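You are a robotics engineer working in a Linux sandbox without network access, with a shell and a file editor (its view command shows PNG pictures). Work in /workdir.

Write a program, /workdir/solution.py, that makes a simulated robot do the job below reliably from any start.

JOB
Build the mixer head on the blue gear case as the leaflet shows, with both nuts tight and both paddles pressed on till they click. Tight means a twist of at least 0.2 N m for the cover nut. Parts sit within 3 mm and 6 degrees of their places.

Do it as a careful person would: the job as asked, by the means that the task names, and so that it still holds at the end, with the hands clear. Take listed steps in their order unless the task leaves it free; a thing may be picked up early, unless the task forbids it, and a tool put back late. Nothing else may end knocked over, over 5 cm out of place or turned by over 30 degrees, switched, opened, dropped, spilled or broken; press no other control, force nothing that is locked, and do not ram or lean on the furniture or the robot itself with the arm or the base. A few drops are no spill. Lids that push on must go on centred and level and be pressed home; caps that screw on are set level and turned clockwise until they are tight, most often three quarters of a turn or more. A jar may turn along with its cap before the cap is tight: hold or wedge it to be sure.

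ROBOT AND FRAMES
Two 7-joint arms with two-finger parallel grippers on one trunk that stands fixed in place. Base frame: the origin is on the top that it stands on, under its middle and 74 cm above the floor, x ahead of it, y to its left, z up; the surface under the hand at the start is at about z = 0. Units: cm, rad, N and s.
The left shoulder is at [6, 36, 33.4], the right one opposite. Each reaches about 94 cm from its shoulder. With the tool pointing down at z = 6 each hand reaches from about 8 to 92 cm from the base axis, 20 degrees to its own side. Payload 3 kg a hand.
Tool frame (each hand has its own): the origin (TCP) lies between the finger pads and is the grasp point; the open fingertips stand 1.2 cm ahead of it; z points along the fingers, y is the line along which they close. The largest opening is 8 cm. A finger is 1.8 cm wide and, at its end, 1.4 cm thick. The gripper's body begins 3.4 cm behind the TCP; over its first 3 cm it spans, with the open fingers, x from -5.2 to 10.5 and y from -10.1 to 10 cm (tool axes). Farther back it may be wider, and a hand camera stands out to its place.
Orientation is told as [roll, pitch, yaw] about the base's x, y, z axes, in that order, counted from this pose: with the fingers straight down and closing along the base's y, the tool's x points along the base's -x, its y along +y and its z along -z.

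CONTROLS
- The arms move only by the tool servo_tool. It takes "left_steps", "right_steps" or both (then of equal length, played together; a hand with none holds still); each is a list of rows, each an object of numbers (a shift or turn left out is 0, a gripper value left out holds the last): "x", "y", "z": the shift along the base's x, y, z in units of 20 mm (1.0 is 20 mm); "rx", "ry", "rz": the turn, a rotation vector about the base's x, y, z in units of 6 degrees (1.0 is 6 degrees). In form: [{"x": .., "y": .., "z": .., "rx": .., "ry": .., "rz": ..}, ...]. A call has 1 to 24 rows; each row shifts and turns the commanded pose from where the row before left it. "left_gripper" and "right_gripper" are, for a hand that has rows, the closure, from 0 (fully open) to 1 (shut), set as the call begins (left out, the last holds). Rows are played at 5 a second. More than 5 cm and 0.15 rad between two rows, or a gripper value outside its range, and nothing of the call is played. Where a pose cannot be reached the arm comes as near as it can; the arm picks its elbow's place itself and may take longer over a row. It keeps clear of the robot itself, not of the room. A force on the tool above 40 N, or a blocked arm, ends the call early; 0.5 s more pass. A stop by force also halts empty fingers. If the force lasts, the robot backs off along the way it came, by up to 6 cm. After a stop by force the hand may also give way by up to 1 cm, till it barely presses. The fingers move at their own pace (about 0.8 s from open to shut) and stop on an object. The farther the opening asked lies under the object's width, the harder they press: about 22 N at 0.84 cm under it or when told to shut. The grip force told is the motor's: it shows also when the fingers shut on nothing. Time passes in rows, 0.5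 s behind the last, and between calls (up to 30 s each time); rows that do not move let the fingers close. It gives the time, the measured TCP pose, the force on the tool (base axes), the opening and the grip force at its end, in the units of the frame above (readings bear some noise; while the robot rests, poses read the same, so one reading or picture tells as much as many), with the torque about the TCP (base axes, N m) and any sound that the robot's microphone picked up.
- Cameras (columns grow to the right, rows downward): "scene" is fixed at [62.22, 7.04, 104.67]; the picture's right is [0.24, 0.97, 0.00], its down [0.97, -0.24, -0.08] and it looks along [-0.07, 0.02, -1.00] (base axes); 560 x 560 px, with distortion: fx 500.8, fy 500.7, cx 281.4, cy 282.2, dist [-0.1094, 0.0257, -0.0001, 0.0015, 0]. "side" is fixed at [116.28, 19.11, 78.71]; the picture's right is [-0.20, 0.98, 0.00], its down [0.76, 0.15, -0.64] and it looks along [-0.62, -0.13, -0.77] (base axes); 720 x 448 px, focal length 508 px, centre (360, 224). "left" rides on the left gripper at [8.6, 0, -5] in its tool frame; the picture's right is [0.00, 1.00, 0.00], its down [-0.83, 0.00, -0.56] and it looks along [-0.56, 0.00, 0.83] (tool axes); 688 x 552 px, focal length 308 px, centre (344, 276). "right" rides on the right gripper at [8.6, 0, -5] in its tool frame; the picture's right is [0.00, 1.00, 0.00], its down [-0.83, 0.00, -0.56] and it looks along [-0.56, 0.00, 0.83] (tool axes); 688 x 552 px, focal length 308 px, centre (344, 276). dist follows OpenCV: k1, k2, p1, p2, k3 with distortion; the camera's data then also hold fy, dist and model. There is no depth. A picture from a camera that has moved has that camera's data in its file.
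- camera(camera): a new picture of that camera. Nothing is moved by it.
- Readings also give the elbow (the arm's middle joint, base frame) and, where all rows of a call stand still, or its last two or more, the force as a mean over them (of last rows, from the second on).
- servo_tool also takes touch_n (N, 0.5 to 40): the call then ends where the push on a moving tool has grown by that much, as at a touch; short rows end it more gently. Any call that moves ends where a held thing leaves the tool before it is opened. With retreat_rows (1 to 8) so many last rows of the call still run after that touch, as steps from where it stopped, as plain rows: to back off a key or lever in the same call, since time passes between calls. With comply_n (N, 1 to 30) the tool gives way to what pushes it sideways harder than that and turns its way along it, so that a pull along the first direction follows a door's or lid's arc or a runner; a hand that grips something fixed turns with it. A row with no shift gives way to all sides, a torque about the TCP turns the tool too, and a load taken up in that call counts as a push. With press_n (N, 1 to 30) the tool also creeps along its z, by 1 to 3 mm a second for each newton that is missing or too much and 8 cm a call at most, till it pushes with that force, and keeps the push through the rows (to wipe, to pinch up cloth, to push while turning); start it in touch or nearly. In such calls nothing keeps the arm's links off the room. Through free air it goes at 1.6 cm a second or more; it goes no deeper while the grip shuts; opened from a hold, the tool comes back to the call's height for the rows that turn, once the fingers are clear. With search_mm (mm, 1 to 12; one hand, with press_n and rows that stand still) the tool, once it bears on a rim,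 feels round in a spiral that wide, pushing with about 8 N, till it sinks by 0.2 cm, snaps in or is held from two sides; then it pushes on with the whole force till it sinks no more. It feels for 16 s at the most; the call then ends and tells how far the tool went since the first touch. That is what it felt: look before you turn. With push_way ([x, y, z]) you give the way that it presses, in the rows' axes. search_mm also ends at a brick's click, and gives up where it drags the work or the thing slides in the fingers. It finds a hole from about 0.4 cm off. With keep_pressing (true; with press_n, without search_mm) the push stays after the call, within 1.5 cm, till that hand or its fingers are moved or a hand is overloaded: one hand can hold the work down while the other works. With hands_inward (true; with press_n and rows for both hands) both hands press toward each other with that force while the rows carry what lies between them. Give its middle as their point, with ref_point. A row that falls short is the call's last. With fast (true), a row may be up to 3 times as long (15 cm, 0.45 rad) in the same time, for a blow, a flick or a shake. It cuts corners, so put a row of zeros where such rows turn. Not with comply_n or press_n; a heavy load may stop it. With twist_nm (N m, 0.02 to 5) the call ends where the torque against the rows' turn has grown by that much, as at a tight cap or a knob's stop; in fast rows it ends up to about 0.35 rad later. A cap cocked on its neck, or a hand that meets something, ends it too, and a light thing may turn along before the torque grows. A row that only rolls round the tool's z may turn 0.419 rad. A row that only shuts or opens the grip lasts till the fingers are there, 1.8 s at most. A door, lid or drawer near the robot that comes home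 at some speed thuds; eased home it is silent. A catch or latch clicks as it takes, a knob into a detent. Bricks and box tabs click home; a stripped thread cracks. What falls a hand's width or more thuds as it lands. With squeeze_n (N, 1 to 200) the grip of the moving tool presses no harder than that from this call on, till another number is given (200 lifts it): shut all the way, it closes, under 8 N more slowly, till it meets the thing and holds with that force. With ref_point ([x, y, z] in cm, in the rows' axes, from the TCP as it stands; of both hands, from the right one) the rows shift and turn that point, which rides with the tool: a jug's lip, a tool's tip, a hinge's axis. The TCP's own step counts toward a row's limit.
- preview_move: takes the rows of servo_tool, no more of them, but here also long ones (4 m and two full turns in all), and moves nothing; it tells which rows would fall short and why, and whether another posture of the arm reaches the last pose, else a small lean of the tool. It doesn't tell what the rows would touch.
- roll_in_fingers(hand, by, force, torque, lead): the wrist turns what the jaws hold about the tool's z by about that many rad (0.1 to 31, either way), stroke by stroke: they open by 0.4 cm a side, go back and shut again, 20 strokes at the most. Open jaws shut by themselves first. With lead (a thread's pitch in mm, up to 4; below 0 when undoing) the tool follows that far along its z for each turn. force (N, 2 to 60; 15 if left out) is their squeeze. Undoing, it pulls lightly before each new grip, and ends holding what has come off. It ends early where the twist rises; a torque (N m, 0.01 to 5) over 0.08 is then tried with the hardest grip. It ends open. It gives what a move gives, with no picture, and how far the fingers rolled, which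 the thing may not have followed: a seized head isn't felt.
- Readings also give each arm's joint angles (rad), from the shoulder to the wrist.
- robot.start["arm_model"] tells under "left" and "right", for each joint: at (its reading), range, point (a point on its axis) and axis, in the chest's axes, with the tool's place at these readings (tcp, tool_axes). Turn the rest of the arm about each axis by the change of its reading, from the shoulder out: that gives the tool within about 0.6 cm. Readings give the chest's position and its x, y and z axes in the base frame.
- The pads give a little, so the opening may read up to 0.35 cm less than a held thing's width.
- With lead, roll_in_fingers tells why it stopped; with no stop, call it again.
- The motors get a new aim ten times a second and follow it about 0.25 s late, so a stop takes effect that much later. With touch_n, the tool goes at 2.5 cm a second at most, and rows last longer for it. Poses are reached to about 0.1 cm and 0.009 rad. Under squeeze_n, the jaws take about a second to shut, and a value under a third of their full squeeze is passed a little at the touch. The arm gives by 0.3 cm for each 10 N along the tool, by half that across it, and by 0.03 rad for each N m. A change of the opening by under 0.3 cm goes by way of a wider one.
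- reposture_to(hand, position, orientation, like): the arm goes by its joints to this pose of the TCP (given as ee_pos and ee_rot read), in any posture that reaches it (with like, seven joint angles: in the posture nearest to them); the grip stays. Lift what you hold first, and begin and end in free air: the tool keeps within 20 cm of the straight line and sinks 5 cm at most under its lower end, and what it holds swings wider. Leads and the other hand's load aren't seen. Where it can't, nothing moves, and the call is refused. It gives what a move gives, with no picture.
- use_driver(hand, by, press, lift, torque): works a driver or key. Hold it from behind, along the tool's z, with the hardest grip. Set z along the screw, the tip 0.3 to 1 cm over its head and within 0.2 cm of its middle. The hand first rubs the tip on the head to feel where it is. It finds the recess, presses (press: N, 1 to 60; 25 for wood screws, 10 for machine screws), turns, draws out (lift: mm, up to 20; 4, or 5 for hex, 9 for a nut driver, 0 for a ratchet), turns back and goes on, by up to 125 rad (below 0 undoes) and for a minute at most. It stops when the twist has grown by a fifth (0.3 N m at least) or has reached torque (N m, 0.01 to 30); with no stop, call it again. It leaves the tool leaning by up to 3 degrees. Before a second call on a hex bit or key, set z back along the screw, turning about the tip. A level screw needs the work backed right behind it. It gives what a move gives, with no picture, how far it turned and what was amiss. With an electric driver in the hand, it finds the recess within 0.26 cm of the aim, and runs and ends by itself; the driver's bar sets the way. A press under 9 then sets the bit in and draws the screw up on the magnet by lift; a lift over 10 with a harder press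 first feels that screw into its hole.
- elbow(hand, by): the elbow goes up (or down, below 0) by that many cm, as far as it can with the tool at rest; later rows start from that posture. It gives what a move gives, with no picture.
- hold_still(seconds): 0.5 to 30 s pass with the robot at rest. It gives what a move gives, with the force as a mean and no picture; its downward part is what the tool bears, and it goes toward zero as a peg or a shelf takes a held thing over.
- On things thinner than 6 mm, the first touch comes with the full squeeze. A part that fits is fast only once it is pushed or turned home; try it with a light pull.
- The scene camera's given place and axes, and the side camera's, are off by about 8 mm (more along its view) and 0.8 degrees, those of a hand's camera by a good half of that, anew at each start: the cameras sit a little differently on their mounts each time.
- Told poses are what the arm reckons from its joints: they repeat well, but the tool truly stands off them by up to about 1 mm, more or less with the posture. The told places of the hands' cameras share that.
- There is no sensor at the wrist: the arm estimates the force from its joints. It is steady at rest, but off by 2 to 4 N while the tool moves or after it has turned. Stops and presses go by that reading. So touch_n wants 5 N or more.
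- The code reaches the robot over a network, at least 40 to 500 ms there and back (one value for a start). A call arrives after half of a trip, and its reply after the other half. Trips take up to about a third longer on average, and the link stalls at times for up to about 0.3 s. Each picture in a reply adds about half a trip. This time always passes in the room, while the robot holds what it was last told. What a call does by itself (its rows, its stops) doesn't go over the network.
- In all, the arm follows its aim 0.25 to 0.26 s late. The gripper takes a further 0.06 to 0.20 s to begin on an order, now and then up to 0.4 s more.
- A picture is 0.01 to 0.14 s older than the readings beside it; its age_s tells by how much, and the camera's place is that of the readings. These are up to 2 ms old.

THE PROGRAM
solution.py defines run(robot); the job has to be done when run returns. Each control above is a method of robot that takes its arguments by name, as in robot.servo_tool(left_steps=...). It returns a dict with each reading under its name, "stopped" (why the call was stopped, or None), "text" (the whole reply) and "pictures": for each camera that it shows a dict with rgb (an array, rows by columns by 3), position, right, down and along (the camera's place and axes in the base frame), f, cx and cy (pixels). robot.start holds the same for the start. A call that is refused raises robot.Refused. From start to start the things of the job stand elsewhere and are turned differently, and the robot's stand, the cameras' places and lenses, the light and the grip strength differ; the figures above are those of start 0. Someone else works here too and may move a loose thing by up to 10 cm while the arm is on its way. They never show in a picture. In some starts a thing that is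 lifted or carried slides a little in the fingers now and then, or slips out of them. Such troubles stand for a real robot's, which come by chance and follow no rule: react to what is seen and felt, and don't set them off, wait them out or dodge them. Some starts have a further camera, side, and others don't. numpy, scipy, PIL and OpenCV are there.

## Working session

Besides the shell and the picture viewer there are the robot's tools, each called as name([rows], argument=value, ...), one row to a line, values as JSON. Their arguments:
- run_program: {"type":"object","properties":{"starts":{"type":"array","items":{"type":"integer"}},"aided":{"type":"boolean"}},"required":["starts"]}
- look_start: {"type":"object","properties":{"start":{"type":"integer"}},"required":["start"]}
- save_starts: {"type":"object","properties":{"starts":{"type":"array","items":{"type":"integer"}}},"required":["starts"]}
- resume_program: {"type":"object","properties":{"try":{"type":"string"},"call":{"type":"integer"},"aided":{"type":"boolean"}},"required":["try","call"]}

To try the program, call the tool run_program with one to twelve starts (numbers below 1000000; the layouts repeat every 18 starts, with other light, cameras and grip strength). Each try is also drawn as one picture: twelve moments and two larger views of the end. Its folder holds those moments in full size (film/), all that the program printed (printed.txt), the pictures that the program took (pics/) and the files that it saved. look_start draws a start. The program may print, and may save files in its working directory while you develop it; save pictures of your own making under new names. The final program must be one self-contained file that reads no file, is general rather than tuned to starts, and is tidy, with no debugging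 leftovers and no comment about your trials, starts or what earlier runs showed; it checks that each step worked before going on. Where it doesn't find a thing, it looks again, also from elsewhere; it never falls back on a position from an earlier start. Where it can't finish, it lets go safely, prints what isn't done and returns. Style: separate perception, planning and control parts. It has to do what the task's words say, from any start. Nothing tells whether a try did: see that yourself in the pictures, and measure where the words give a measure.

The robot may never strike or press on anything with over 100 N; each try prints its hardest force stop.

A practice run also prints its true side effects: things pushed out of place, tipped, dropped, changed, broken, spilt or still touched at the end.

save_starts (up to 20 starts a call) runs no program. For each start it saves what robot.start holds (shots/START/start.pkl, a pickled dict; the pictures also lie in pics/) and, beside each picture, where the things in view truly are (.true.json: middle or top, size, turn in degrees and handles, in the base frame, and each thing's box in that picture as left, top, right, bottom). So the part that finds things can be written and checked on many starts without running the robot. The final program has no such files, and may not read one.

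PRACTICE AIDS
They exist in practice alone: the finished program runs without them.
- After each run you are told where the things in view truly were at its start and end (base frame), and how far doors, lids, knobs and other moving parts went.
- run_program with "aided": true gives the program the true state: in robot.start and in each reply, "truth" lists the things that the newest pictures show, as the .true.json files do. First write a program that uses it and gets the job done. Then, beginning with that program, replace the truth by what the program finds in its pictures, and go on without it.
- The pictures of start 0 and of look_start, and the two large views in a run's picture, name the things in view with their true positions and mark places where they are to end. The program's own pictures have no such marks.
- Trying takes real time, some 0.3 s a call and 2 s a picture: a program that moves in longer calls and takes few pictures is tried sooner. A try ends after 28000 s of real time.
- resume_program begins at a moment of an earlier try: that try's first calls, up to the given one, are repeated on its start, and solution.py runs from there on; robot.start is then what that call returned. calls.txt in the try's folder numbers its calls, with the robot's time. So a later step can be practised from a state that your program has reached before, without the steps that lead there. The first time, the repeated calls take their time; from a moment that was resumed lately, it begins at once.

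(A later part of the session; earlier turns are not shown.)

View /tmp/o.png

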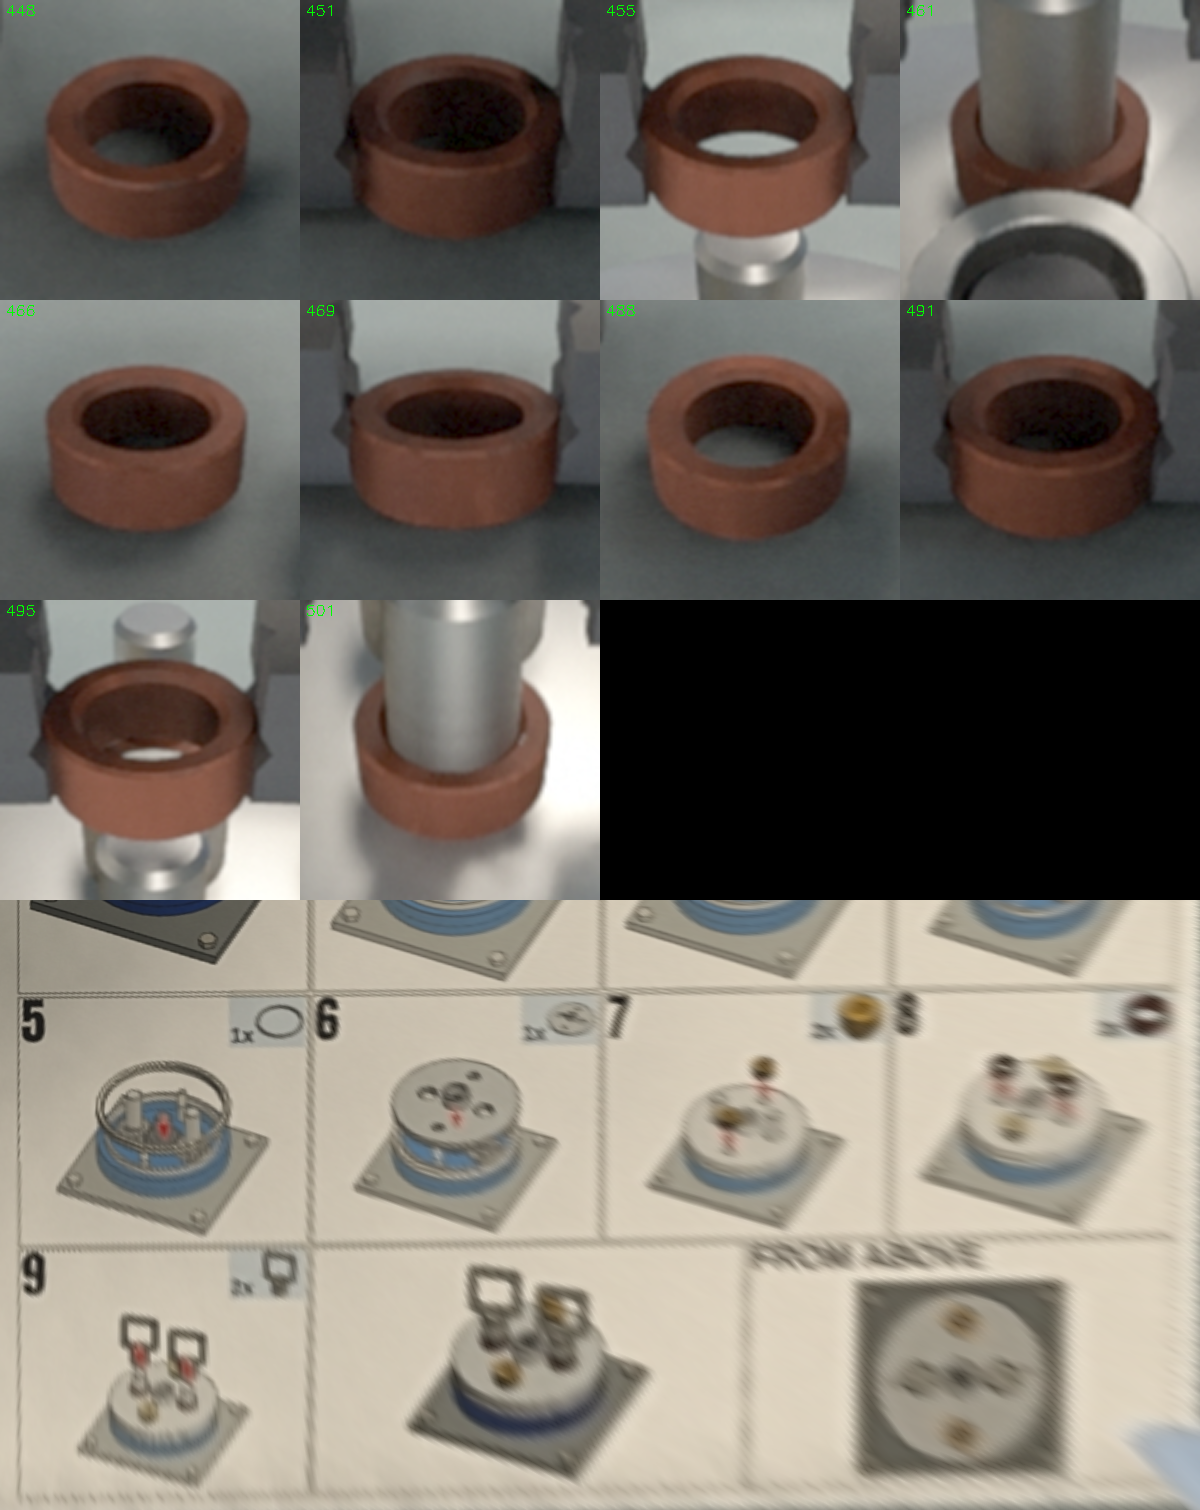

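```bash
cd /workdir && wc -l src/*.py && cat src/85_handling.py src/90_assembly.py
```

```text
    16 src/00_head.py
   263 src/10_geometry.py
   114 src/20_models.py
    82 src/25_kinds.py
   200 src/30_edges.py
   109 src/35_search.py
   166 src/40_finder.py
    69 src/45_track.py
    94 src/50_chain.py
   154 src/55_routes.py
   191 src/60_grasps.py
   177 src/70_control.py
   150 src/80_bench.py
   202 src/85_handling.py
   254 src/90_assembly.py
  2241 total


@dataclass
class Plan:
    """Which arm takes a part how, and whether it goes to its seat or first to a better spot of the table."""
    arm: Arm
    part: Part
    grasp: Grasp
    cost: float
    to_seat: bool = True


def cheapest(plans):
    return min([plan for plan in plans if plan and np.isfinite(plan.cost)], key=lambda plan: plan.cost, default=None)


class Handler:
    """Picks parts up and sets them down."""
    LOOKOUT = 10.5      # a height of the tool at which the fingers pass over any loose part

    def __init__(self, bench):
        self.bench = bench
        self.refused = []

    def grasps(self, part, leans):
        """Plans for all grasps on the part, the cheapest first."""
        plans = []
        for arm in self.bench.able:
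            for grasp in possible_grasps(arm.chain, part, self.bench.things(part), leans):
                place = arm.chain.place_of(grasp.pose_on(part))
                failed = sum(6 * np.exp(-effort(place - other) / 6) + 3 * np.exp(-norm((place - other)[:2]) / 6)
                             for by, other in self.refused if by is arm)
                plans.append(Plan(arm, part, grasp, grasp.cost + failed + 0.7 * (arm is not self.bench.working)))
        return sorted(plans, key=lambda plan: plan.cost)

    def plan_to_seat(self, part, seat):
        """The best way to take a part straight to its seat with an upright tool, or None."""
        plans = [plan for plan in self.grasps(part, [0.0]) if plan.grasp.grip.use == "fit" and plan.cost < 6] if stands(part) else []
        for plan in plans:
            plan.cost += seat_choices(plan.arm.chain, plan.grasp.load(part), seat, self.bench.things(part))[1].min()
        return cheapest(plans)

    def spots(self, part, origin):
        bench = self.bench
        return Spots(part.kind, origin, bench.case.pose[:3, 3], [arm.chain for arm in bench.able], bench.things(part))

    def plan_to_table(self, part):
        """The best way to stand a part up on a free spot, or to come nearer to that, or None."""
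        spots, best, tried = self.spots(part, part.middle), None, set()
        for plan in self.grasps(part, LEANS):
            load = plan.grasp.load(part)
            key = plan.arm.name, load.grip, round(np.arctan2(load.pose[0, 2], -load.pose[2, 2]) / 0.05)
            if key not in tried and plan.cost < (best.cost if best else np.inf):
                tried.add(key)
                cost = plan.cost + spots.choices(plan.arm.chain, load)[1].min()
                best = cheapest([best, replace(plan, cost=cost, to_seat=False)])
        return best

    def confirm(self, part, views, radius):
        """Corrects the part's pose from new pictures. If it has gone, looks for it."""
        pose, score = locate(part, views, self.bench.things(part), radius)
        note("seen", part.kind.name, pose[:3, 3], "moved", difference(part.pose, pose)[0], "score", round(score, 2))
        if score < 0.35:
            self.bench.parts.remove(part)
            self.bench.search_for_missing(part.middle)
            raise Setback(f"the {part.kind.name} isn't where it was")
        part.pose = pose

    def aim_at(self, plan):
        """The place of the planned grasp on the part as it is now seen."""
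        yaws = np.array(grasp_yaws(plan.part, plan.grasp.grip))
        if not len(yaws):
            raise Setback(f"the {plan.part.kind.name} doesn't lie as it seemed to")
        plan.grasp.yaw = yaws[np.abs(wrap(yaws - plan.grasp.yaw)).argmin()]
        return plan.arm.chain.place_of(plan.grasp.pose_on(plan.part))

    def approach(self, plan):
        """Brings the open fingers over the part, looking at it on the way down."""
        bench, arm, part = self.bench, plan.arm, plan.part
        bench.use(arm)
        place = self.aim_at(plan)
        rise = stand_off(part, tool_pose(place))
        rises = np.linspace(rise, max(rise + 2.5, self.LOOKOUT - place[2]), 6)
        costs = awkwardness(arm.chain, raised(place, rises), hand_balls(plan.grasp.opening), bench.things())
        lookout = rises[max(0, np.cumprod(costs < costs[0] + 1.5).sum() - 1)]
        try:
            arm.travel(raised(place, lookout), bench.things(), [place], plan.grasp.opening)
        except Setback:
            self.refused.append((arm, place))
            raise
        views = [arm.look()]
        self.confirm(part, views, 1.2)
        arm.follow([raised(self.aim_at(plan), rise)], 2.5)
        views.append(arm.look())
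        self.confirm(part, views if tilt_of(part.pose) > 0.04 else views[-1:], 0.3)

    def take(self, plan):
        """Grips the part and lifts it off what it rests on."""
        bench, arm, part, grip = self.bench, plan.arm, plan.part, plan.grasp.grip
        self.approach(plan)
        above, place = arm.place, self.aim_at(plan)
        arm.play(arm.eased([above, raised(place, above[2] - place[2] - 0.6), place], 0.45), touch_n=11)
        if arm.pose[2, 3] > place[2] + 0.25:
            self.refused.append((arm, place))
            arm.follow([above])
            raise Setback(f"the fingers met something over the {part.kind.name}")
        arm.set_fingers(0)
        note("grip", arm.opening, arm.read("grip_force"), "off", difference(tool_pose(place), arm.pose))
        if not grip.width - 0.4 < arm.opening < grip.width + 0.25:
            self.refused.append((arm, place))
            arm.set_fingers(max(plan.grasp.opening, arm.opening + RELEASE_PLAY))
            arm.follow([above])
            raise Setback(f"the fingers didn't close on the {part.kind.name} as they should")
        bench.parts.remove(part)
        arm.load = plan.grasp.load(part)
        arm.load.pose[::2, 3] = (inverse(arm.pose) @ part.pose)[::2, 3]
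        before = arm.load.pose
        arm.load.pose, score = pose_in_hand(arm.load, arm.look(), bench.things())
        note("held", before[:3, 3], difference(before, arm.load.pose)[0], round(score, 2))
        self.lift(arm)

    @staticmethod
    def lift(arm):
        """Raises the held part off the table, or off the peg that it may be on."""
        on_table = (arm.pose @ arm.load.pose)[2, 3] < 0.5
        arm.follow([raised(arm.place, 1.4 if on_table else arm.load.kind.entry + 1)], 0.7)

    def has_slid(self, arm, view):
        """Corrects the pose of the part in the fingers from a picture. Tells whether it has slid by much."""
        load, before = arm.load, arm.load.pose
        if not arm.holds:
            raise Setback(f"the {load.kind.name} has slipped out of the fingers")
        load.pose, steady_support = pose_in_hand(load, view, self.bench.parts)
        slid, slid_support = pose_after_slide(load, view)
        pixels = [view.project(apply(view.tool @ pose, load.shape.skin)) for pose in (load.pose, slid)]
        margin = 0.05 if norm(pixels[0] - pixels[1]).mean() > 3.5 else 0.15
        note("hold", difference(before, load.pose)[0], round(steady_support, 2), *difference(before, slid), round(slid_support, 2), "px %.1f" % norm(pixels[0] - pixels[1]).mean())
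        if steady_support > max(0.3, slid_support - margin):
            return False
        load.pose = slid
        return slid_support < 0.5 or norm(apply(slid, load.shape.skin) - apply(before, load.shape.skin)).max() > 0.25

    def bring(self, arm, poses, costs, height):
        """Carries the held part to `height` over the best of the poses that there is a way to. Gives that pose."""
        things, failure = self.bench.things(), Setback(f"there is no room to put the {arm.load.kind.name} down")
        places = arm.chain.place_of(poses @ inverse(arm.load.pose))
        costs = costs + effort(places - arm.place) / 45
        for _ in range(4):
            if np.isinf(costs.min()):
                break
            place, heights = places[costs.argmin()], height + np.arange(0, 9, 0.4)
            filling = hand_balls(arm.opening, arm.load)
            room = room_for_balls(tool_pose(raised(place, heights)), filling[filling[:, 3] < 1], things).min(1)
            try:
                arm.travel(raised(place, heights[np.argmax(np.minimum.accumulate(room[::-1])[::-1] > 1)]), things, [place])
            except NoWay as no_way:
                failure, costs = no_way, np.where(effort(places - place) < 6, np.inf, costs)
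                continue
            return poses[costs.argmin()]
        raise failure

    def release(self, arm, play):
        """Opens the fingers and lifts them off. Gives the part, at the pose at which it was let go."""
        part = replace(arm.load, pose=arm.pose @ arm.load.pose)
        arm.play([moved(arm.aim, (arm.pose[2, 3] - arm.aim[2, 3] + 0.06) * Z)])
        arm.set_fingers(arm.opening + play)
        arm.load = None
        self.bench.parts.append(part)
        above = raised(arm.place, stand_off(part, arm.pose) + 0.5)
        try:
            arm.follow([above], 1.2)
        except Setback:     # a finger that still touched the part ends the move as it comes off
            arm.follow([above], 1.2)
        return part

    def set_down(self, arm):
        """Puts the held part on a free spot of the table, upright if that can be done."""
        load, spots = arm.load, self.spots(arm.load, arm.place[:3])
        for _ in range(3):
            spot = self.bring(arm, *spots.choices(arm.chain, load), 1.4)
            tool = spot @ inverse(load.pose)
            if not self.has_slid(arm, arm.look()):
                break
        arm.feel((tool[2, 3] - 0.1 - arm.aim[2, 3]) * Z, 7, 0.15)
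        self.release(arm, PLAY).pose = at_rest(load.kind, spot)

    def free_hand(self, arm):
        """After a setback, sets down what the hand still holds, or looks for what it has lost."""
        for _ in range(2):
            if arm.holds:
                with suppress(Setback):
                    self.lift(arm)
                    self.set_down(arm)
        if arm.holds:
            with suppress(Setback):
                arm.feel(-(arm.pose @ arm.load.pose)[2, 3] * Z, 11)
                self.release(arm, RELEASE_PLAY)
        if arm.load:
            near, arm.load = (arm.pose @ arm.load.pose)[:3, 3], None
            arm.set_fingers(arm.opening + RELEASE_PLAY)
            arm.follow([raised(arm.place, 5)])
            self.bench.search_for_missing(near)


class NutTurner:
    """Screws a nut down with the fingers, stroke by stroke. It begins with the fingers shut on the nut."""
    TIGHT = 0.2
    MOST_STROKES = 40

    def __init__(self, bench, arm, nut, seat):
        self.bench, self.arm, self.nut, self.seat = bench, arm, nut, seat
        self.gap = nut.kind.short
        self.height = arm.place[2] - self.gap

    def free_turn(self, swing):
        arm = self.arm
        return free_swing(arm.chain, arm.read("joint angles"), arm.place, swing, HAND_BALLS, self.bench.things(self.nut))

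    def turn(self, angle, sink, pace, **options):
        """Turns clockwise. Tells whether the twist stopped it."""
        shares = np.linspace(0, 1, int(angle / pace) + 2)[1:]
        return self.arm.play([moved(self.arm.aim, -sink * share * Z, -angle * share * Z) for share in shares], **options)

    def grip_anew(self):
        """Lets go, turns back, looks how far down the nut is and grips it again."""
        arm, nut = self.arm, self.nut
        arm.set_fingers(nut.grip.width + RELEASE_PLAY)
        turn = self.free_turn(NUT_SWING)
        back = np.r_[self.seat[:2, 3], self.height + self.gap, 0, 0, arm.place[5] + turn]
        arm.play(tool_pose(np.linspace(arm.place, back, int(abs(turn) / 0.4) + 2)[1:]), fast=True)
        pose, score = on_seat(nut.kind, self.seat, [arm.look()], self.bench.things(nut))
        note("nut", round(self.gap, 3), "seen", (pose - self.seat)[:3, 3] * 10, round(score, 2), "lag", difference(arm.aim, arm.pose)[0], "turn %.1f" % turn)
        self.gap = pose[2, 3] - self.seat[2, 3]
        arm.set_fingers(0)
        if not arm.holds:
            raise Setback("the nut has come off its stud")

    def run_down(self):
        """Turns the nut till it sinks no more."""
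        turned_idly, lowest = 0.0, self.gap
        for _ in range(self.MOST_STROKES):
            angle = max(0.0, -self.free_turn(-NUT_SWING))
            bite = 0.12 * (self.gap > self.nut.kind.short - 0.1)
            self.turn(angle, np.clip(self.gap, 0, PITCH * angle / TURN) + bite, 0.3 if self.gap > 0.15 else 0.2)
            self.gap = max(0, self.gap - PITCH * angle / TURN)
            self.grip_anew()
            turned_idly = 0.0 if self.gap < lowest - 0.05 else turned_idly + angle
            lowest = lowest if turned_idly else self.gap
            if turned_idly > 4 and self.gap < 0.15:
                return
            if turned_idly > 14:
                break
        raise Setback("the nut doesn't go down its thread")

    def tighten(self):
        """Turns on with the fingers sliding, the longer the weaker their grip, and tries the nut's twist."""
        to_slide = max(3.0, 25 * min(1.5, 20 / self.arm.read("grip_force")) ** 2.5)
        for _ in range(self.MOST_STROKES):
            angle = max(0.0, -self.free_turn(-NUT_SWING))
            if to_slide > 0:
                self.turn(angle, 0, 0.2)
            elif self.turn(angle, 0, 0.05, twist_nm=self.TIGHT):
                return
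            to_slide -= angle
            self.grip_anew()
        raise Setback("the nut doesn't get tight")


class Assembler:
    """Fits the parts to the case, step by step."""
    ATTEMPTS = 14
    HOME = 0.12         # a part is taken to be down when it seems to be no farther than this over its seat
    NEARLY = 0.25       # and when it goes no farther, this will do

    def __init__(self, bench):
        self.bench, self.handler = bench, Handler(bench)

    def loose(self, kind=None):
        return [part for part in self.bench.parts if part.kind.grips and not part.fitted and kind in (None, part.kind)]

    def plan(self, kind, seat):
        """The next move toward filling a seat: a part to the seat, or a part out of the way or to a better spot."""
        bench, handler = self.bench, self.handler
        if kind in bench.missing():
            bench.search_for_missing()
        parts = sorted(self.loose(kind), key=lambda part: norm(part.middle - seat[:3, 3]))
        strays = [part for part in self.loose() if lies_on_case(part, bench.case)]
        burdens = [other for other in self.loose() if any(other is not part and rests_on(other, part) for part in parts)]
        parts = strays or burdens or parts
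        plan = cheapest([handler.plan_to_seat(part, seat) for part in parts if part.kind is kind and len(strays) < 2])
        for part in parts:
            plan = plan or handler.plan_to_table(part)
        if plan is None:
            bench.parts = [part for part in bench.parts if part not in parts]
            raise Setback(f"no {kind.name} was found that a hand can take")
        return plan

    def line_up(self, arm, seat):
        """Holds the part just over its seat, by a picture that shows both. Gives the seat as this arm reckons it."""
        load = arm.load
        view, off = self.bench.look_at_case(arm, replace(load, pose=arm.pose @ load.pose))
        if self.handler.has_slid(arm, view):
            raise Setback(f"the {load.kind.name} has slid in the fingers")
        note("case", off, "lag", difference(arm.aim, arm.pose)[0])
        seat = moved(seat, off * (1, 1, 0))
        hover = arm.chain.place_of(moved(seat, (load.kind.entry + 0.35) * Z) @ inverse(load.pose))
        arm.follow([raised(hover, max(0, arm.place[2] - hover[2] - 0.3)), hover], 1)
        return seat

    @staticmethod
    def gap(arm, seat):
        return (arm.pose @ arm.load.pose)[2, 3] - seat[2, 3] - arm.load.kind.short

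    def lower(self, arm, seat, force=7):
        """Lowers the part till it meets something."""
        arm.feel(-max(0.1, self.gap(arm, seat) + 0.15 + arm.aim[2, 3] - arm.pose[2, 3]) * Z, force, 0.15)
        note("lower", round(self.gap(arm, seat), 2), ((arm.pose @ arm.load.pose) - seat)[:2, 3], arm.read("contact_force"))

    def work_in(self, arm, seat, radii=(0.1, 0.2, 0.3)):
        """Lowers the part, and wriggles it where it sticks, ever wider. Tells whether it got all the way down."""
        self.lower(arm, seat)
        radii = list(radii)
        while radii and self.gap(arm, seat) > self.HOME:
            before = self.gap(arm, seat)
            arm.wriggle(min(radii[0], before / 3), 0.05 / (1 + arm.load.grip.offset), 0.3 + arm.aim[2, 3] - arm.pose[2, 3])
            self.lower(arm, seat, 6)
            if self.gap(arm, seat) > before - 0.15:
                radii = radii[1:] if before > self.NEARLY else []
        return self.gap(arm, seat) < self.NEARLY

    def key_on(self, arm, seat):
        """Turns the sun gear tooth by tooth till its hidden square hole meets the shaft."""
        way = -np.sign(arm.chain.swing(arm.place))
        for radius, tooth in itertools.product((0.1, 0.2), range(4)):
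            hover = moved(seat, (arm.load.kind.entry + 0.2) * Z, way * tooth * TOOTH * Z) @ inverse(arm.load.pose)
            arm.follow([raised(arm.place, hover[2, 3] - arm.place[2]), arm.chain.place_of(hover)], 1)
            if self.work_in(arm, seat, [radius]):
                return True
        return False

    def press_on(self, arm, seat):
        """Presses a paddle down, ever harder, till it clicks."""
        sounds = self.bench.link.sounds
        sounds.clear()
        if not self.work_in(arm, seat) and self.gap(arm, seat) > 0.8:
            return False
        for _ in range(4):
            if any(word in sound for sound in sounds for word in ("snap", "click")):
                return True
            arm.feel(-0.2 * Z, 8, 0.1)
        return False

    def screw_on(self, arm, seat):
        if not self.work_in(arm, seat):
            return False
        turner = NutTurner(self.bench, arm, arm.load, seat)
        turner.run_down()
        turner.tighten()
        return True

    def tap_down(self, arm, part):
        """Presses the highest point of a cocked ring down with the shut fingers."""
        way = np.arctan2(-part.pose[1, 2], -part.pose[0, 2])
        point = part.pose[:3, 3] + part.grip.offset * heading(way) + (part.shape.height + FINGER_TIP + 1.5) * Z
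        places = arm.chain.place_of(tool_pose([np.r_[point, 0, 0, way + turn] for turn in (0, np.pi)]))
        place = places[awkwardness(arm.chain, places, hand_balls(0), self.bench.things()).argmin()]
        arm.travel(place, self.bench.things(), [raised(place, -2)], opening=0)
        arm.feel(-2.6 * Z, 11, 0.15)
        arm.follow([raised(place, 1.5)], 1.2)

    def inspect(self, arm, part, seat):
        """Looks at a part that was let go on its seat, from more sides if in doubt. Gives how far it stands proud."""
        bench, views = self.bench, []
        for swing in (None, -1.6, 1.6):
            if swing is not None:
                yaw = arm.chain.bearing(part.middle) + arm.chain.middle_yaw + swing
                with suppress(NoWay):
                    arm.travel(viewing_place(part.middle, 20, yaw, 0.6), bench.things(), opening=FULL_OPENING)
            views.append(bench.look_at_case(arm, part)[0])
            part.pose, score = on_seat(part.kind, seat, views, bench.things(part))
            proud = apply(part.pose, part.shape.skin)[:, 2].max() - seat[2, 3] - part.shape.height
            note("inspect", part.kind.name, *difference(seat, part.pose), "proud %.2f" % proud, round(score, 2))
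            if score > 0.4 and proud < self.NEARLY:
                break
        if score < 0.35:
            bench.parts.remove(part)
            bench.search_for_missing(part.middle)
            raise Setback(f"the {part.kind.name} isn't on its seat")
        return proud

    def fit(self, arm, seat):
        """Puts the held part on its seat, lets go, and checks by eye that it is there."""
        bench, kind = self.bench, arm.load.kind
        seat = self.handler.bring(arm, *seat_choices(arm.chain, arm.load, seat, bench.things()), kind.entry + 1)
        put_on = {SUN_GEAR: self.key_on, NUTS: self.screw_on, PADDLES: self.press_on}.get(kind, self.work_in)
        if not put_on(arm, self.line_up(arm, seat)):
            raise Setback(f"the {kind.name} doesn't go on")
        part = self.handler.release(arm, RELEASE_PLAY)
        taps = 3 * (kind is SEALING_RING)
        while self.inspect(arm, part, seat) > self.NEARLY:
            if not taps:
                raise Setback(f"the {kind.name} isn't all the way down")
            self.tap_down(arm, part)
            taps -= 1
        part.pose, part.fitted = upright(*seat[:3, 3], yaw_of(part.pose)), True
        note("FITTED", kind.name)

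    def fill(self, kind, place):
        """Gets a part of that kind fitted at that place on the case."""
        seat = self.bench.case.pose @ place
        last = Setback(f"a {kind.name} was moved again and again without getting to its seat")
        for _ in range(self.ATTEMPTS):
            plan = None
            try:
                plan = self.plan(kind, seat)
                note("PLAN", plan.part.kind.name, plan.part.middle, plan.arm.name, "yaw %.2f lean %.2f cost %.1f" % (plan.grasp.yaw, plan.grasp.lean, plan.cost), 'seat' if plan.to_seat else round(tilt_of(plan.part.pose), 2))
                self.handler.take(plan)
                if plan.to_seat:
                    self.fit(plan.arm, seat)
                    return
                self.handler.set_down(plan.arm)
            except Setback as setback:
                note("SETBACK", setback)
                last = setback
                if plan:
                    self.handler.free_hand(plan.arm)
        raise last


def lies_on_case(part, case):
    skin = apply(inverse(case.pose) @ part.pose, part.shape.skin)
    return np.any((norm(skin[:, :2]) < 7) & (skin[:, 2] > 3))


def rests_on(part, other):
    """Whether some of the part lies closely over the other."""
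    skin = apply(part.pose, part.shape.skin)
    under = min(other.distance(skin - depth * Z).min() for depth in (0.3, 0.6, 0.9))
    return under < -0.1 and (other.shape.span > part.shape.span or part.middle[2] > other.middle[2])


def run(robot):
    bench = Bench(robot)
    note(bench)
    to_do = [(kind, place) for kind in STEPS for place in kind.seats]
    try:
        bench.get_to_know()
        assembler = Assembler(bench)
        while to_do:
            assembler.fill(*to_do[0])
            del to_do[0]
        print("The mixer head is built.")
    except Setback as setback:
        print(f"Gave up: {setback}. Not fitted: {', '.join(kind.name for kind, _ in to_do)}.")
    with suppress(Setback):
        bench.use(None)
```

```bash
cd /workdir && cat src/60_grasps.py src/80_bench.py
```

```text
PLAY = 1.2              # how much wider than the part the fingers open to take it
RELEASE_PLAY = 0.6      # and to let it go
TIP_HEIGHT = 0.17       # the least height of the fingertips over the table
NUT_SWING = 2.45        # how far the tool swings to either side to turn a nut
LEANS = np.radians(np.arange(-55, 56, 5))


@dataclass
class Grasp:
    """A grip on a part, with the tool at a yaw and leaning about its closing line."""
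    grip: Grip
    yaw: float
    lean: float
    play: float = PLAY
    cost: float = 0.0

    @property
    def opening(self):
        return self.grip.width + self.grip.askew + self.play

    def pose_on(self, part):
        """The tool's pose, with the middle of the pads on the part and the fingertips clear of the table."""
        axis, closing = part.pose[:3, 2], heading(self.yaw + TURN / 4)
        axes = rotation(self.lean * closing) @ rotation(self.yaw * Z) @ TOOL_DOWN
        pad = grid((-FINGER_HALF_WIDTH, FINGER_HALF_WIDTH), [0], (-0.9, 0.7)) @ axes.T
        height = part.shape.height / 2 if self.grip.use == "fetch" else self.grip.tip - (pad @ axis).min()
        middle = part.pose[:3, 3] + height * axis + self.grip.offset * closing
        floor = apply(part.pose, part.shape.skin)[:, 2].min()
        middle[2] = max(middle[2], max(floor, 0) + TIP_HEIGHT - pad[:, 2].min())
        return make_pose(middle - (FINGER_TIP - 0.7) * axes[:, 2], axes)

    def load(self, part):
        """The part as the hand will hold it."""
        held = inverse(self.pose_on(part)) @ part.pose
        turn = wrap(np.arctan2(-held[1, 0], held[1, 1]), np.pi) if self.grip.spins == ASKEW else 0
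        return replace(part, pose=held @ upright(0, 0, 0, turn), grip=self.grip)


def stands(part):
    return tilt_of(part.pose) < 0.15


def grasp_yaws(part, grip, count=32):
    """The tool's yaws at which the fingers close level and square to the part's axis."""
    if grip.use in ("right", "fetch") if stands(part) else grip.spins == ASKEW:
        return []
    if grip.spins:
        lines = heading(np.array(grip.spins) + TURN / 4) @ part.pose[:3, :3].T
    elif np.sin(tilt_of(part.pose)) > 0.15 and grip.use != "fetch":
        lines = np.outer((1, -1), unit(np.cross(part.pose[:3, 2], Z)))
    else:
        return np.arange(count) * TURN / count
    return [np.arctan2(y, x) - TURN / 4 for x, y, z in lines if abs(z) < 0.3]


def stand_off(part, pose):
    """How far the tool has to rise from a grasp for the fingertips to be over the part."""
    return apply(part.pose, part.shape.skin)[:, 2].max() + 1.3 - apply(pose, finger_balls(0)[:, :3])[:, 2].min()


def raised(places, height):
    return places + np.multiply.outer(height, np.eye(6)[2])


def closes_on(part, poses, grip):
    """For each pose of the tool, whether the pads come to bear on the part where the grip wants them."""
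    filling = hand_balls(grip.width + grip.askew + RELEASE_PLAY)
    pads = grid(either_way(0.6, 0.3), either_way(grip.width / 2, grip.width / 2), np.arange(-0.7, 1, 0.2))
    gaps = part.distance(apply(poses, pads[pads[:, 1] != 0])).min(1) * (grip.use != "fetch")
    return (np.min(part.distance(apply(poses, filling[:, :3])) - filling[:, 3], 1) > 0.05) & (gaps < 0.1)


def possible_grasps(chain, part, things, leans):
    """The grasps that the arm can come down to, each with its cost."""
    found = []
    for rank, grip in enumerate(part.kind.grips):
        grasps = [Grasp(grip, yaw, lean) for yaw in grasp_yaws(part, grip) for lean in leans]
        for play in (PLAY, RELEASE_PLAY):
            if not grasps or grip.width + grip.askew + play > FULL_OPENING:
                continue
            poses = np.array([grasp.pose_on(part) for grasp in grasps])
            places, filling = chain.place_of(poses), hand_balls(grip.width + grip.askew + play)
            rises = np.array([stand_off(part, pose) for pose in poses])
            costs = np.where(closes_on(part, poses, grip), 0, np.inf)
            for share in (0, 0.5, 1):
                left = np.isfinite(costs)
                costs[left] = np.maximum(costs[left], awkwardness(chain, raised(places, share * rises)[left], filling, things))
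            found += [replace(grasp, play=play, cost=cost + 5 * grasp.lean ** 2 + rank + 3 * (PLAY - play))
                      for grasp, cost in zip(grasps, costs) if np.isfinite(cost)]
            grasps = [grasp for grasp, cost in zip(grasps, costs) if np.isinf(cost)]
    return found


def turned(pose, step):
    return np.array([pose @ upright(0, 0, 0, yaw) for yaw in np.arange(0, TURN - 0.01, step)])


def seat_choices(chain, load, seat, things):
    """The turns of a seat that suit a held part, and what it costs to bring it to each."""
    poses = turned(seat, load.kind.period or TURN / 32)
    places, filling = chain.place_of(poses @ inverse(load.pose)), hand_balls(load.grip.width + RELEASE_PLAY)
    costs = np.max([awkwardness(chain, raised(places, load.kind.short + rise), filling, things) for rise in (0.4, 1.5)], 0)
    if load.kind is NUTS:
        costs += np.minimum(costs, 10).mean() + 2 * np.abs(chain.swing(places) - NUT_SWING)
    return poses, costs


def next_grasps(part):
    """Poses of the tool from which a part can be fitted if it stands, and else be turned toward standing."""
    grips, leans = (part.kind.grips[:1], [0]) if stands(part) else (part.kind.grips[:2], [-0.7, 0.7])
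    poses = [Grasp(grip, yaw, lean).pose_on(part) for grip in grips for yaw in grasp_yaws(part, grip, 8) for lean in leans]
    return [pose for pose in poses if pose[:2, 2] @ part.pose[:2, 2] < 0.01]


def resting_tilt(kind, tilt):
    """The tilt into which a part tips when it is let go on the table."""
    return 0 if tilt <= kind.teeter else min(kind.tumbles or [0], key=lambda tumble: abs(tumble - tilt))


def at_rest(kind, pose):
    skin, tilt = apply(pose, kind.shape.skin), tilt_of(pose)
    turn = (tilt - resting_tilt(kind, tilt)) * unit(np.cross(pose[:3, 2], Z))
    return moved(pose, turn=turn, about=skin[skin[:, 2].argmin()])


class Spots:
    """The best free spots of the table round the case, as places to set down a part that comes from `origin`."""
    YAWS = np.arange(0, TURN, TURN / 12)

    def __init__(self, kind, origin, middle, chains, things):
        self.kind, self.chains, self.things = kind, chains, things
        self.regrip_costs = lru_cache(None)(self.regrip_costs)
        points = middle + grid(either_way(32, 4), either_way(32, 4), [0])
        free = np.min([thing.distance(points + Z) - 2 * thing.berth for thing in things], 0)
        free -= np.ptp(kind.shape.box, axis=0).max() / 2
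        usable = (free > 1.2) & (norm(points - middle) < 33) & (points[:, 0] > 18)
        self.points = points[usable]
        drawbacks = np.maximum(0, 5 - free[usable]) ** 2 / 3 + norm(self.points - middle) / 20
        drawbacks += norm(self.points - origin) / 20
        best = np.argsort(drawbacks + np.minimum(self.regrip_costs(0, 0), self.regrip_costs(0, TURN / 4)))[:40]
        self.points, self.drawbacks = self.points[best], drawbacks[best]
        self.regrip_costs.cache_clear()

    def costs(self, chain, tools, width):
        """For each pose of the tool, told from a spot, its cost at each spot."""
        poses = make_pose(self.points + 0.1 * Z) @ np.array(tools)[:, None]
        costs = awkwardness(chain, chain.place_of(poses.reshape(-1, 4, 4)), hand_balls(width + PLAY), self.things)
        return costs.reshape(len(tools), len(self.points))

    def regrip_costs(self, tilt, yaw):
        """For each spot, what it costs to take up again a part that rests there."""
        part = Part(self.kind.shape, resting(self.kind.shape, np.zeros(3), tilt, yaw), kind=self.kind)
        return np.min([self.costs(chain, next_grasps(part), self.kind.grips[0].width) for chain in self.chains], (0, 1))

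    def drawback(self, tilt):
        rest = resting_tilt(self.kind, tilt)
        return 15 * rest + 10 * abs(tilt - rest) + 20 * (abs(tilt - rest) > self.kind.teeter)

    def choices(self, chain, load):
        """Poses at which to let a held part go, and the cost of each."""
        if load.grip.use == "fetch":
            level_line, tilts = np.cross(load.pose[2, :3], Z), self.kind.tumbles
        else:
            level_line, tilts = load.pose[1], sorted([*np.arange(0, np.pi, 0.15), *self.kind.tumbles], key=self.drawback)
        width = load.grip.width + load.grip.askew * (load.grip.use == "fetch")
        roll, filling = np.arctan2(level_line[1], level_line[0]), hand_balls(width + PLAY)
        poses, costs = [make_pose([Z])], [np.array([np.inf])]
        for tilt, spin in itertools.product(tilts, (-roll, np.pi - roll)):
            stances = np.array([resting(load.shape, np.zeros(3), tilt, yaw) for yaw in self.YAWS]) @ upright(0, 0, 0, spin)
            tools, rest = stances @ inverse(load.pose), resting_tilt(self.kind, tilt)
            if self.drawback(tilt) < np.concatenate(costs).min() and room_for_balls(tools[0], filling, []).min() > -0.05:
                yaws = self.YAWS if rest else wrap(self.YAWS + spin, np.pi).round(1) * (self.kind is PADDLES)
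                later = np.array([self.regrip_costs(rest, yaw) for yaw in yaws])
                poses.append((make_pose(self.points) @ stances[:, None]).reshape(-1, 4, 4))
                costs.append(np.ravel(self.costs(chain, tools, width) + 1.5 * np.minimum(later, 30)
                                      + self.drawbacks + self.drawback(tilt)))
        return np.concatenate(poses), np.concatenate(costs)


def free_swing(chain, posture, place, swing, filling, things):
    """How far the upright tool can turn on the spot toward that swing, with hand and arm clear of the things."""
    turns = np.linspace(0, swing - chain.swing(place), 30)
    poses = tool_pose(place + np.outer(turns, np.eye(6)[5]))
    postures = chain.follow(posture, poses[None])[0][0]
    rooms = (room_for(chain.link_centres(postures), chain.balls[:, 3] + ARM_BERTH, things),
             room_for_balls(poses, filling[filling[:, 3] >= 1], things) - 0.5,
             np.minimum(postures - chain.limits[0], chain.limits[1] - postures) - 0.08)
    free = np.all([np.all(room >= np.minimum(room[0], 0), 1) for room in rooms], 0)
    return turns[np.cumprod(free).sum() - 1]


# ======================================================================================================================
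# The job
# ======================================================================================================================

class Bench:
    """The arms and what is known of the things round them. One arm works at a time; the other waits at its side."""

    def __init__(self, robot):
        self.link = Link(robot)
        self.arms = [Arm(self.link, name) for name in ("left", "right")]
        self.working = None
        self.fixtures = [Thing(TRUNK, make_pose(), 0.2)]
        self.fixtures += [Thing(ARM_STAND, upright(*arm.chain.shoulder[:2]), 0.2) for arm in self.arms]
        self.case = self.leaflet = None
        self.parts = []

    @property
    def able(self):
        return [arm for arm in self.arms if arm.mount is not None]

    def things(self, *but):
        return [thing for thing in (*self.fixtures, self.case, self.leaflet, *self.parts) if thing and thing not in but]

    @staticmethod
    def waiting_place(arm, swing=0.6):
        bearing = swing * arm.chain.side
        return np.r_[arm.chain.shoulder + 42 * heading(bearing) + 9 * Z, 0, 0, bearing + arm.chain.middle_yaw]

    def use(self, arm):
        """Sends the other arm aside, or both if none is given."""
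        if self.working not in (arm, None):
            self.working.travel(self.waiting_place(self.working), self.things())
            self.working.reposture()
        self.working = arm

    def overview(self, camera):
        """A picture from a fixed camera, with the arms blanked out."""
        view = self.link.view(camera)
        for arm in self.arms:
            view.cover(arm.chain.link_centres(arm.read("joint angles")), arm.chain.balls[:, 3] + 2)
            view.cover(apply(arm.pose, HAND_BALLS[:, :3]), HAND_BALLS[:, 3] + 3)
        return view

    def find_landmarks(self):
        """Lifts the arms out of the picture and finds the case and the leaflet roughly."""
        cameras = [camera for camera in ("scene", "side") if camera in self.link.robot.start["pictures"]]
        for swing, camera in itertools.product((0.6, 1.0), cameras):
            for arm in self.arms:
                aside = self.waiting_place(arm, swing)
                arm.follow([np.r_[arm.place[:2], aside[2], arm.place[3:]], aside], opening=FULL_OPENING)
            view = self.overview(camera)
            middle = find_blue(view)
            leaflet = None if middle is None else find_leaflet(view, middle)
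            if leaflet is not None:
                self.case, self.leaflet = Thing(PLATED_CASE, make_pose(middle), 3), Thing(LEAFLET, leaflet, 4)
                return view
        raise Setback("the gear case and the leaflet weren't found")

    def measure_case(self, arm):
        """Circles the case, to learn where it stands and how the hand's camera sits. Gives the pictures."""
        self.use(arm)
        middle, views = apply(self.case.pose, CASE.middle), []
        for distance, turn, angle in ((27, 0, 0.45), (16, -2.3, 0.5), (14, -0.8, 0.55), (20, 0.8, 0.3), (15, 2.3, 0.55)):
            yaw = arm.chain.bearing(middle) + arm.chain.middle_yaw + turn
            places = np.array([viewing_place(middle, distance + more, yaw, angle) for more in (0, 2, 4, 8)])
            for place in places[awkwardness(arm.chain, places, hand_balls(FULL_OPENING), self.things()) < 0.3][:1]:
                arm.travel(place, self.things(), opening=FULL_OPENING)
                views.append(arm.look())
                found = find_case(middle, views[-1]) if self.case.berth else None
                if found is not None:
                    self.case = Thing(PLATED_CASE, upright(*found[:2, 3], 0, yaw_of(found)))
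                    middle = apply(self.case.pose, CASE.middle)
        if self.case.berth or len(views) < 3:
            raise Setback(f"the {arm.name} camera got no good look at the gear case")
        mount, case = calibrate(views, self.case.pose, [0.6, 0.6, 0.9, 0.01, 0.01, 0.01], [2, 2, 0.05])
        for view in views:
            view.pose = view.told @ mount
        note("calibrated", arm.name, len(views), mount[:3, 3], case[:2, 3], round(support(CASE, case, views), 2))
        if support(CASE, case, views) < 0.45:
            raise Setback(f"the {arm.name} camera's pictures of the gear case don't agree")
        arm.mount, self.case.pose = mount, case
        return views

    def look_at_case(self, arm, *newcomers):
        """A picture of the hand's camera, set true by the case and the fitted parts, and how far off it was."""
        view = arm.look()
        fitted = [Thing(CASE, self.case.pose), *[part for part in self.parts if part.fitted and part not in newcomers]]
        off = displacement(fitted, view, [*newcomers, *[part for part in self.parts if not part.fitted]])
        view.pose, view.tool = moved(view.pose, -off), moved(view.tool, -off)
        return view, off

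    def work_area(self, spacing):
        """Points of the table top round the case."""
        points = grid(np.arange(-52, 52, spacing), np.arange(-34, 34, spacing), [0.5])
        points = points @ self.leaflet.pose[:3, :3].T + self.case.pose[:3, 3]
        free = np.all([thing.distance(points) > 0.5 for thing in (*self.fixtures, self.leaflet)], 0)
        return points[free & (points[:, 0] > -4) & (points[:, 0] < 102)]

    def survey(self, arm, points, views, most):
        """Takes pictures until each point is in two of them, as far as this arm gets. Gives the new ones."""
        self.use(arm)
        screens, new = [*self.fixtures, self.case, self.leaflet], []
        wanted = np.full(len(points), 2) - sum(in_good_view(view.tool, points, screens) for view in views)
        for place in plan_survey(arm.chain, arm.place, points, wanted, screens, most):
            with suppress(Setback):
                arm.travel(place, self.things(), opening=FULL_OPENING)
                new.append(arm.look())
        return new

    def place_leaflet(self, overview):
        """Finds the leaflet more closely, now that the case shows how the fixed camera truly sits."""
        mount, _ = calibrate([overview], self.case.pose, [0.8, 0.8, 1.5] + [0.014] * 3, [0] * 3)
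        overview.pose = overview.told @ mount
        leaflet = find_leaflet(overview, self.case.pose[:3, 3])
        if leaflet is not None:
            self.leaflet = Thing(LEAFLET, leaflet, 1.5)

    def get_to_know(self):
        """Finds the case, the leaflet and the parts. An arm whose camera can't be set true takes no further part."""
        overview, views = self.find_landmarks(), []
        for arm in sorted(self.arms, key=lambda arm: -self.leaflet.distance(arm.chain.shoulder)):
            with suppress(Setback):
                views += self.measure_case(arm)
                if self.able == [arm]:
                    self.place_leaflet(overview)
                points = self.work_area(4)
                nearer = np.argmin([norm(points - other.chain.shoulder) for other in self.arms], 0)
                views += self.survey(arm, points[nearer == self.arms.index(arm)], views, 8)
        if not self.able:
            raise Setback("neither hand's camera got a good look at the gear case")
        self.parts = Finder(views, self.work_area(2), self.things()).find([PADDLE_HOLDER, *self.missing()])
        note("found", len(self.parts), "missing", [kind.name for kind in self.missing()])

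    def missing(self):
        """The kinds of the parts whose places aren't known, once for each such part."""
        known = [part.kind for part in self.parts] + [arm.load.kind for arm in self.arms if arm.load]
        return [kind for kind in STEPS for _ in kind.seats[known.count(kind):]]

    def search_for_missing(self, near=None, radius=14):
        """Looks round a point, or else all over the bench, for the parts whose places aren't known."""
        points, views = self.work_area(2), []
        points[norm(points[:, :2] - self.case.pose[:2, 3]) < 6.5, 2] = levels_near(self.case.middle, self.things()).min()
        points = points if near is None else points[norm(points[:, :2] - near[:2]) < radius]
        for arm in sorted(self.able, key=lambda arm: arm is not self.working):
            if self.missing() and len(points):
                views += self.survey(arm, points[::3], views, 8)
                self.parts += Finder(views, points, self.things()).find(self.missing())
        note("searched", near, "missing", [kind.name for kind in self.missing()], self.parts[-1].middle, round(tilt_of(self.parts[-1].pose), 2))
```

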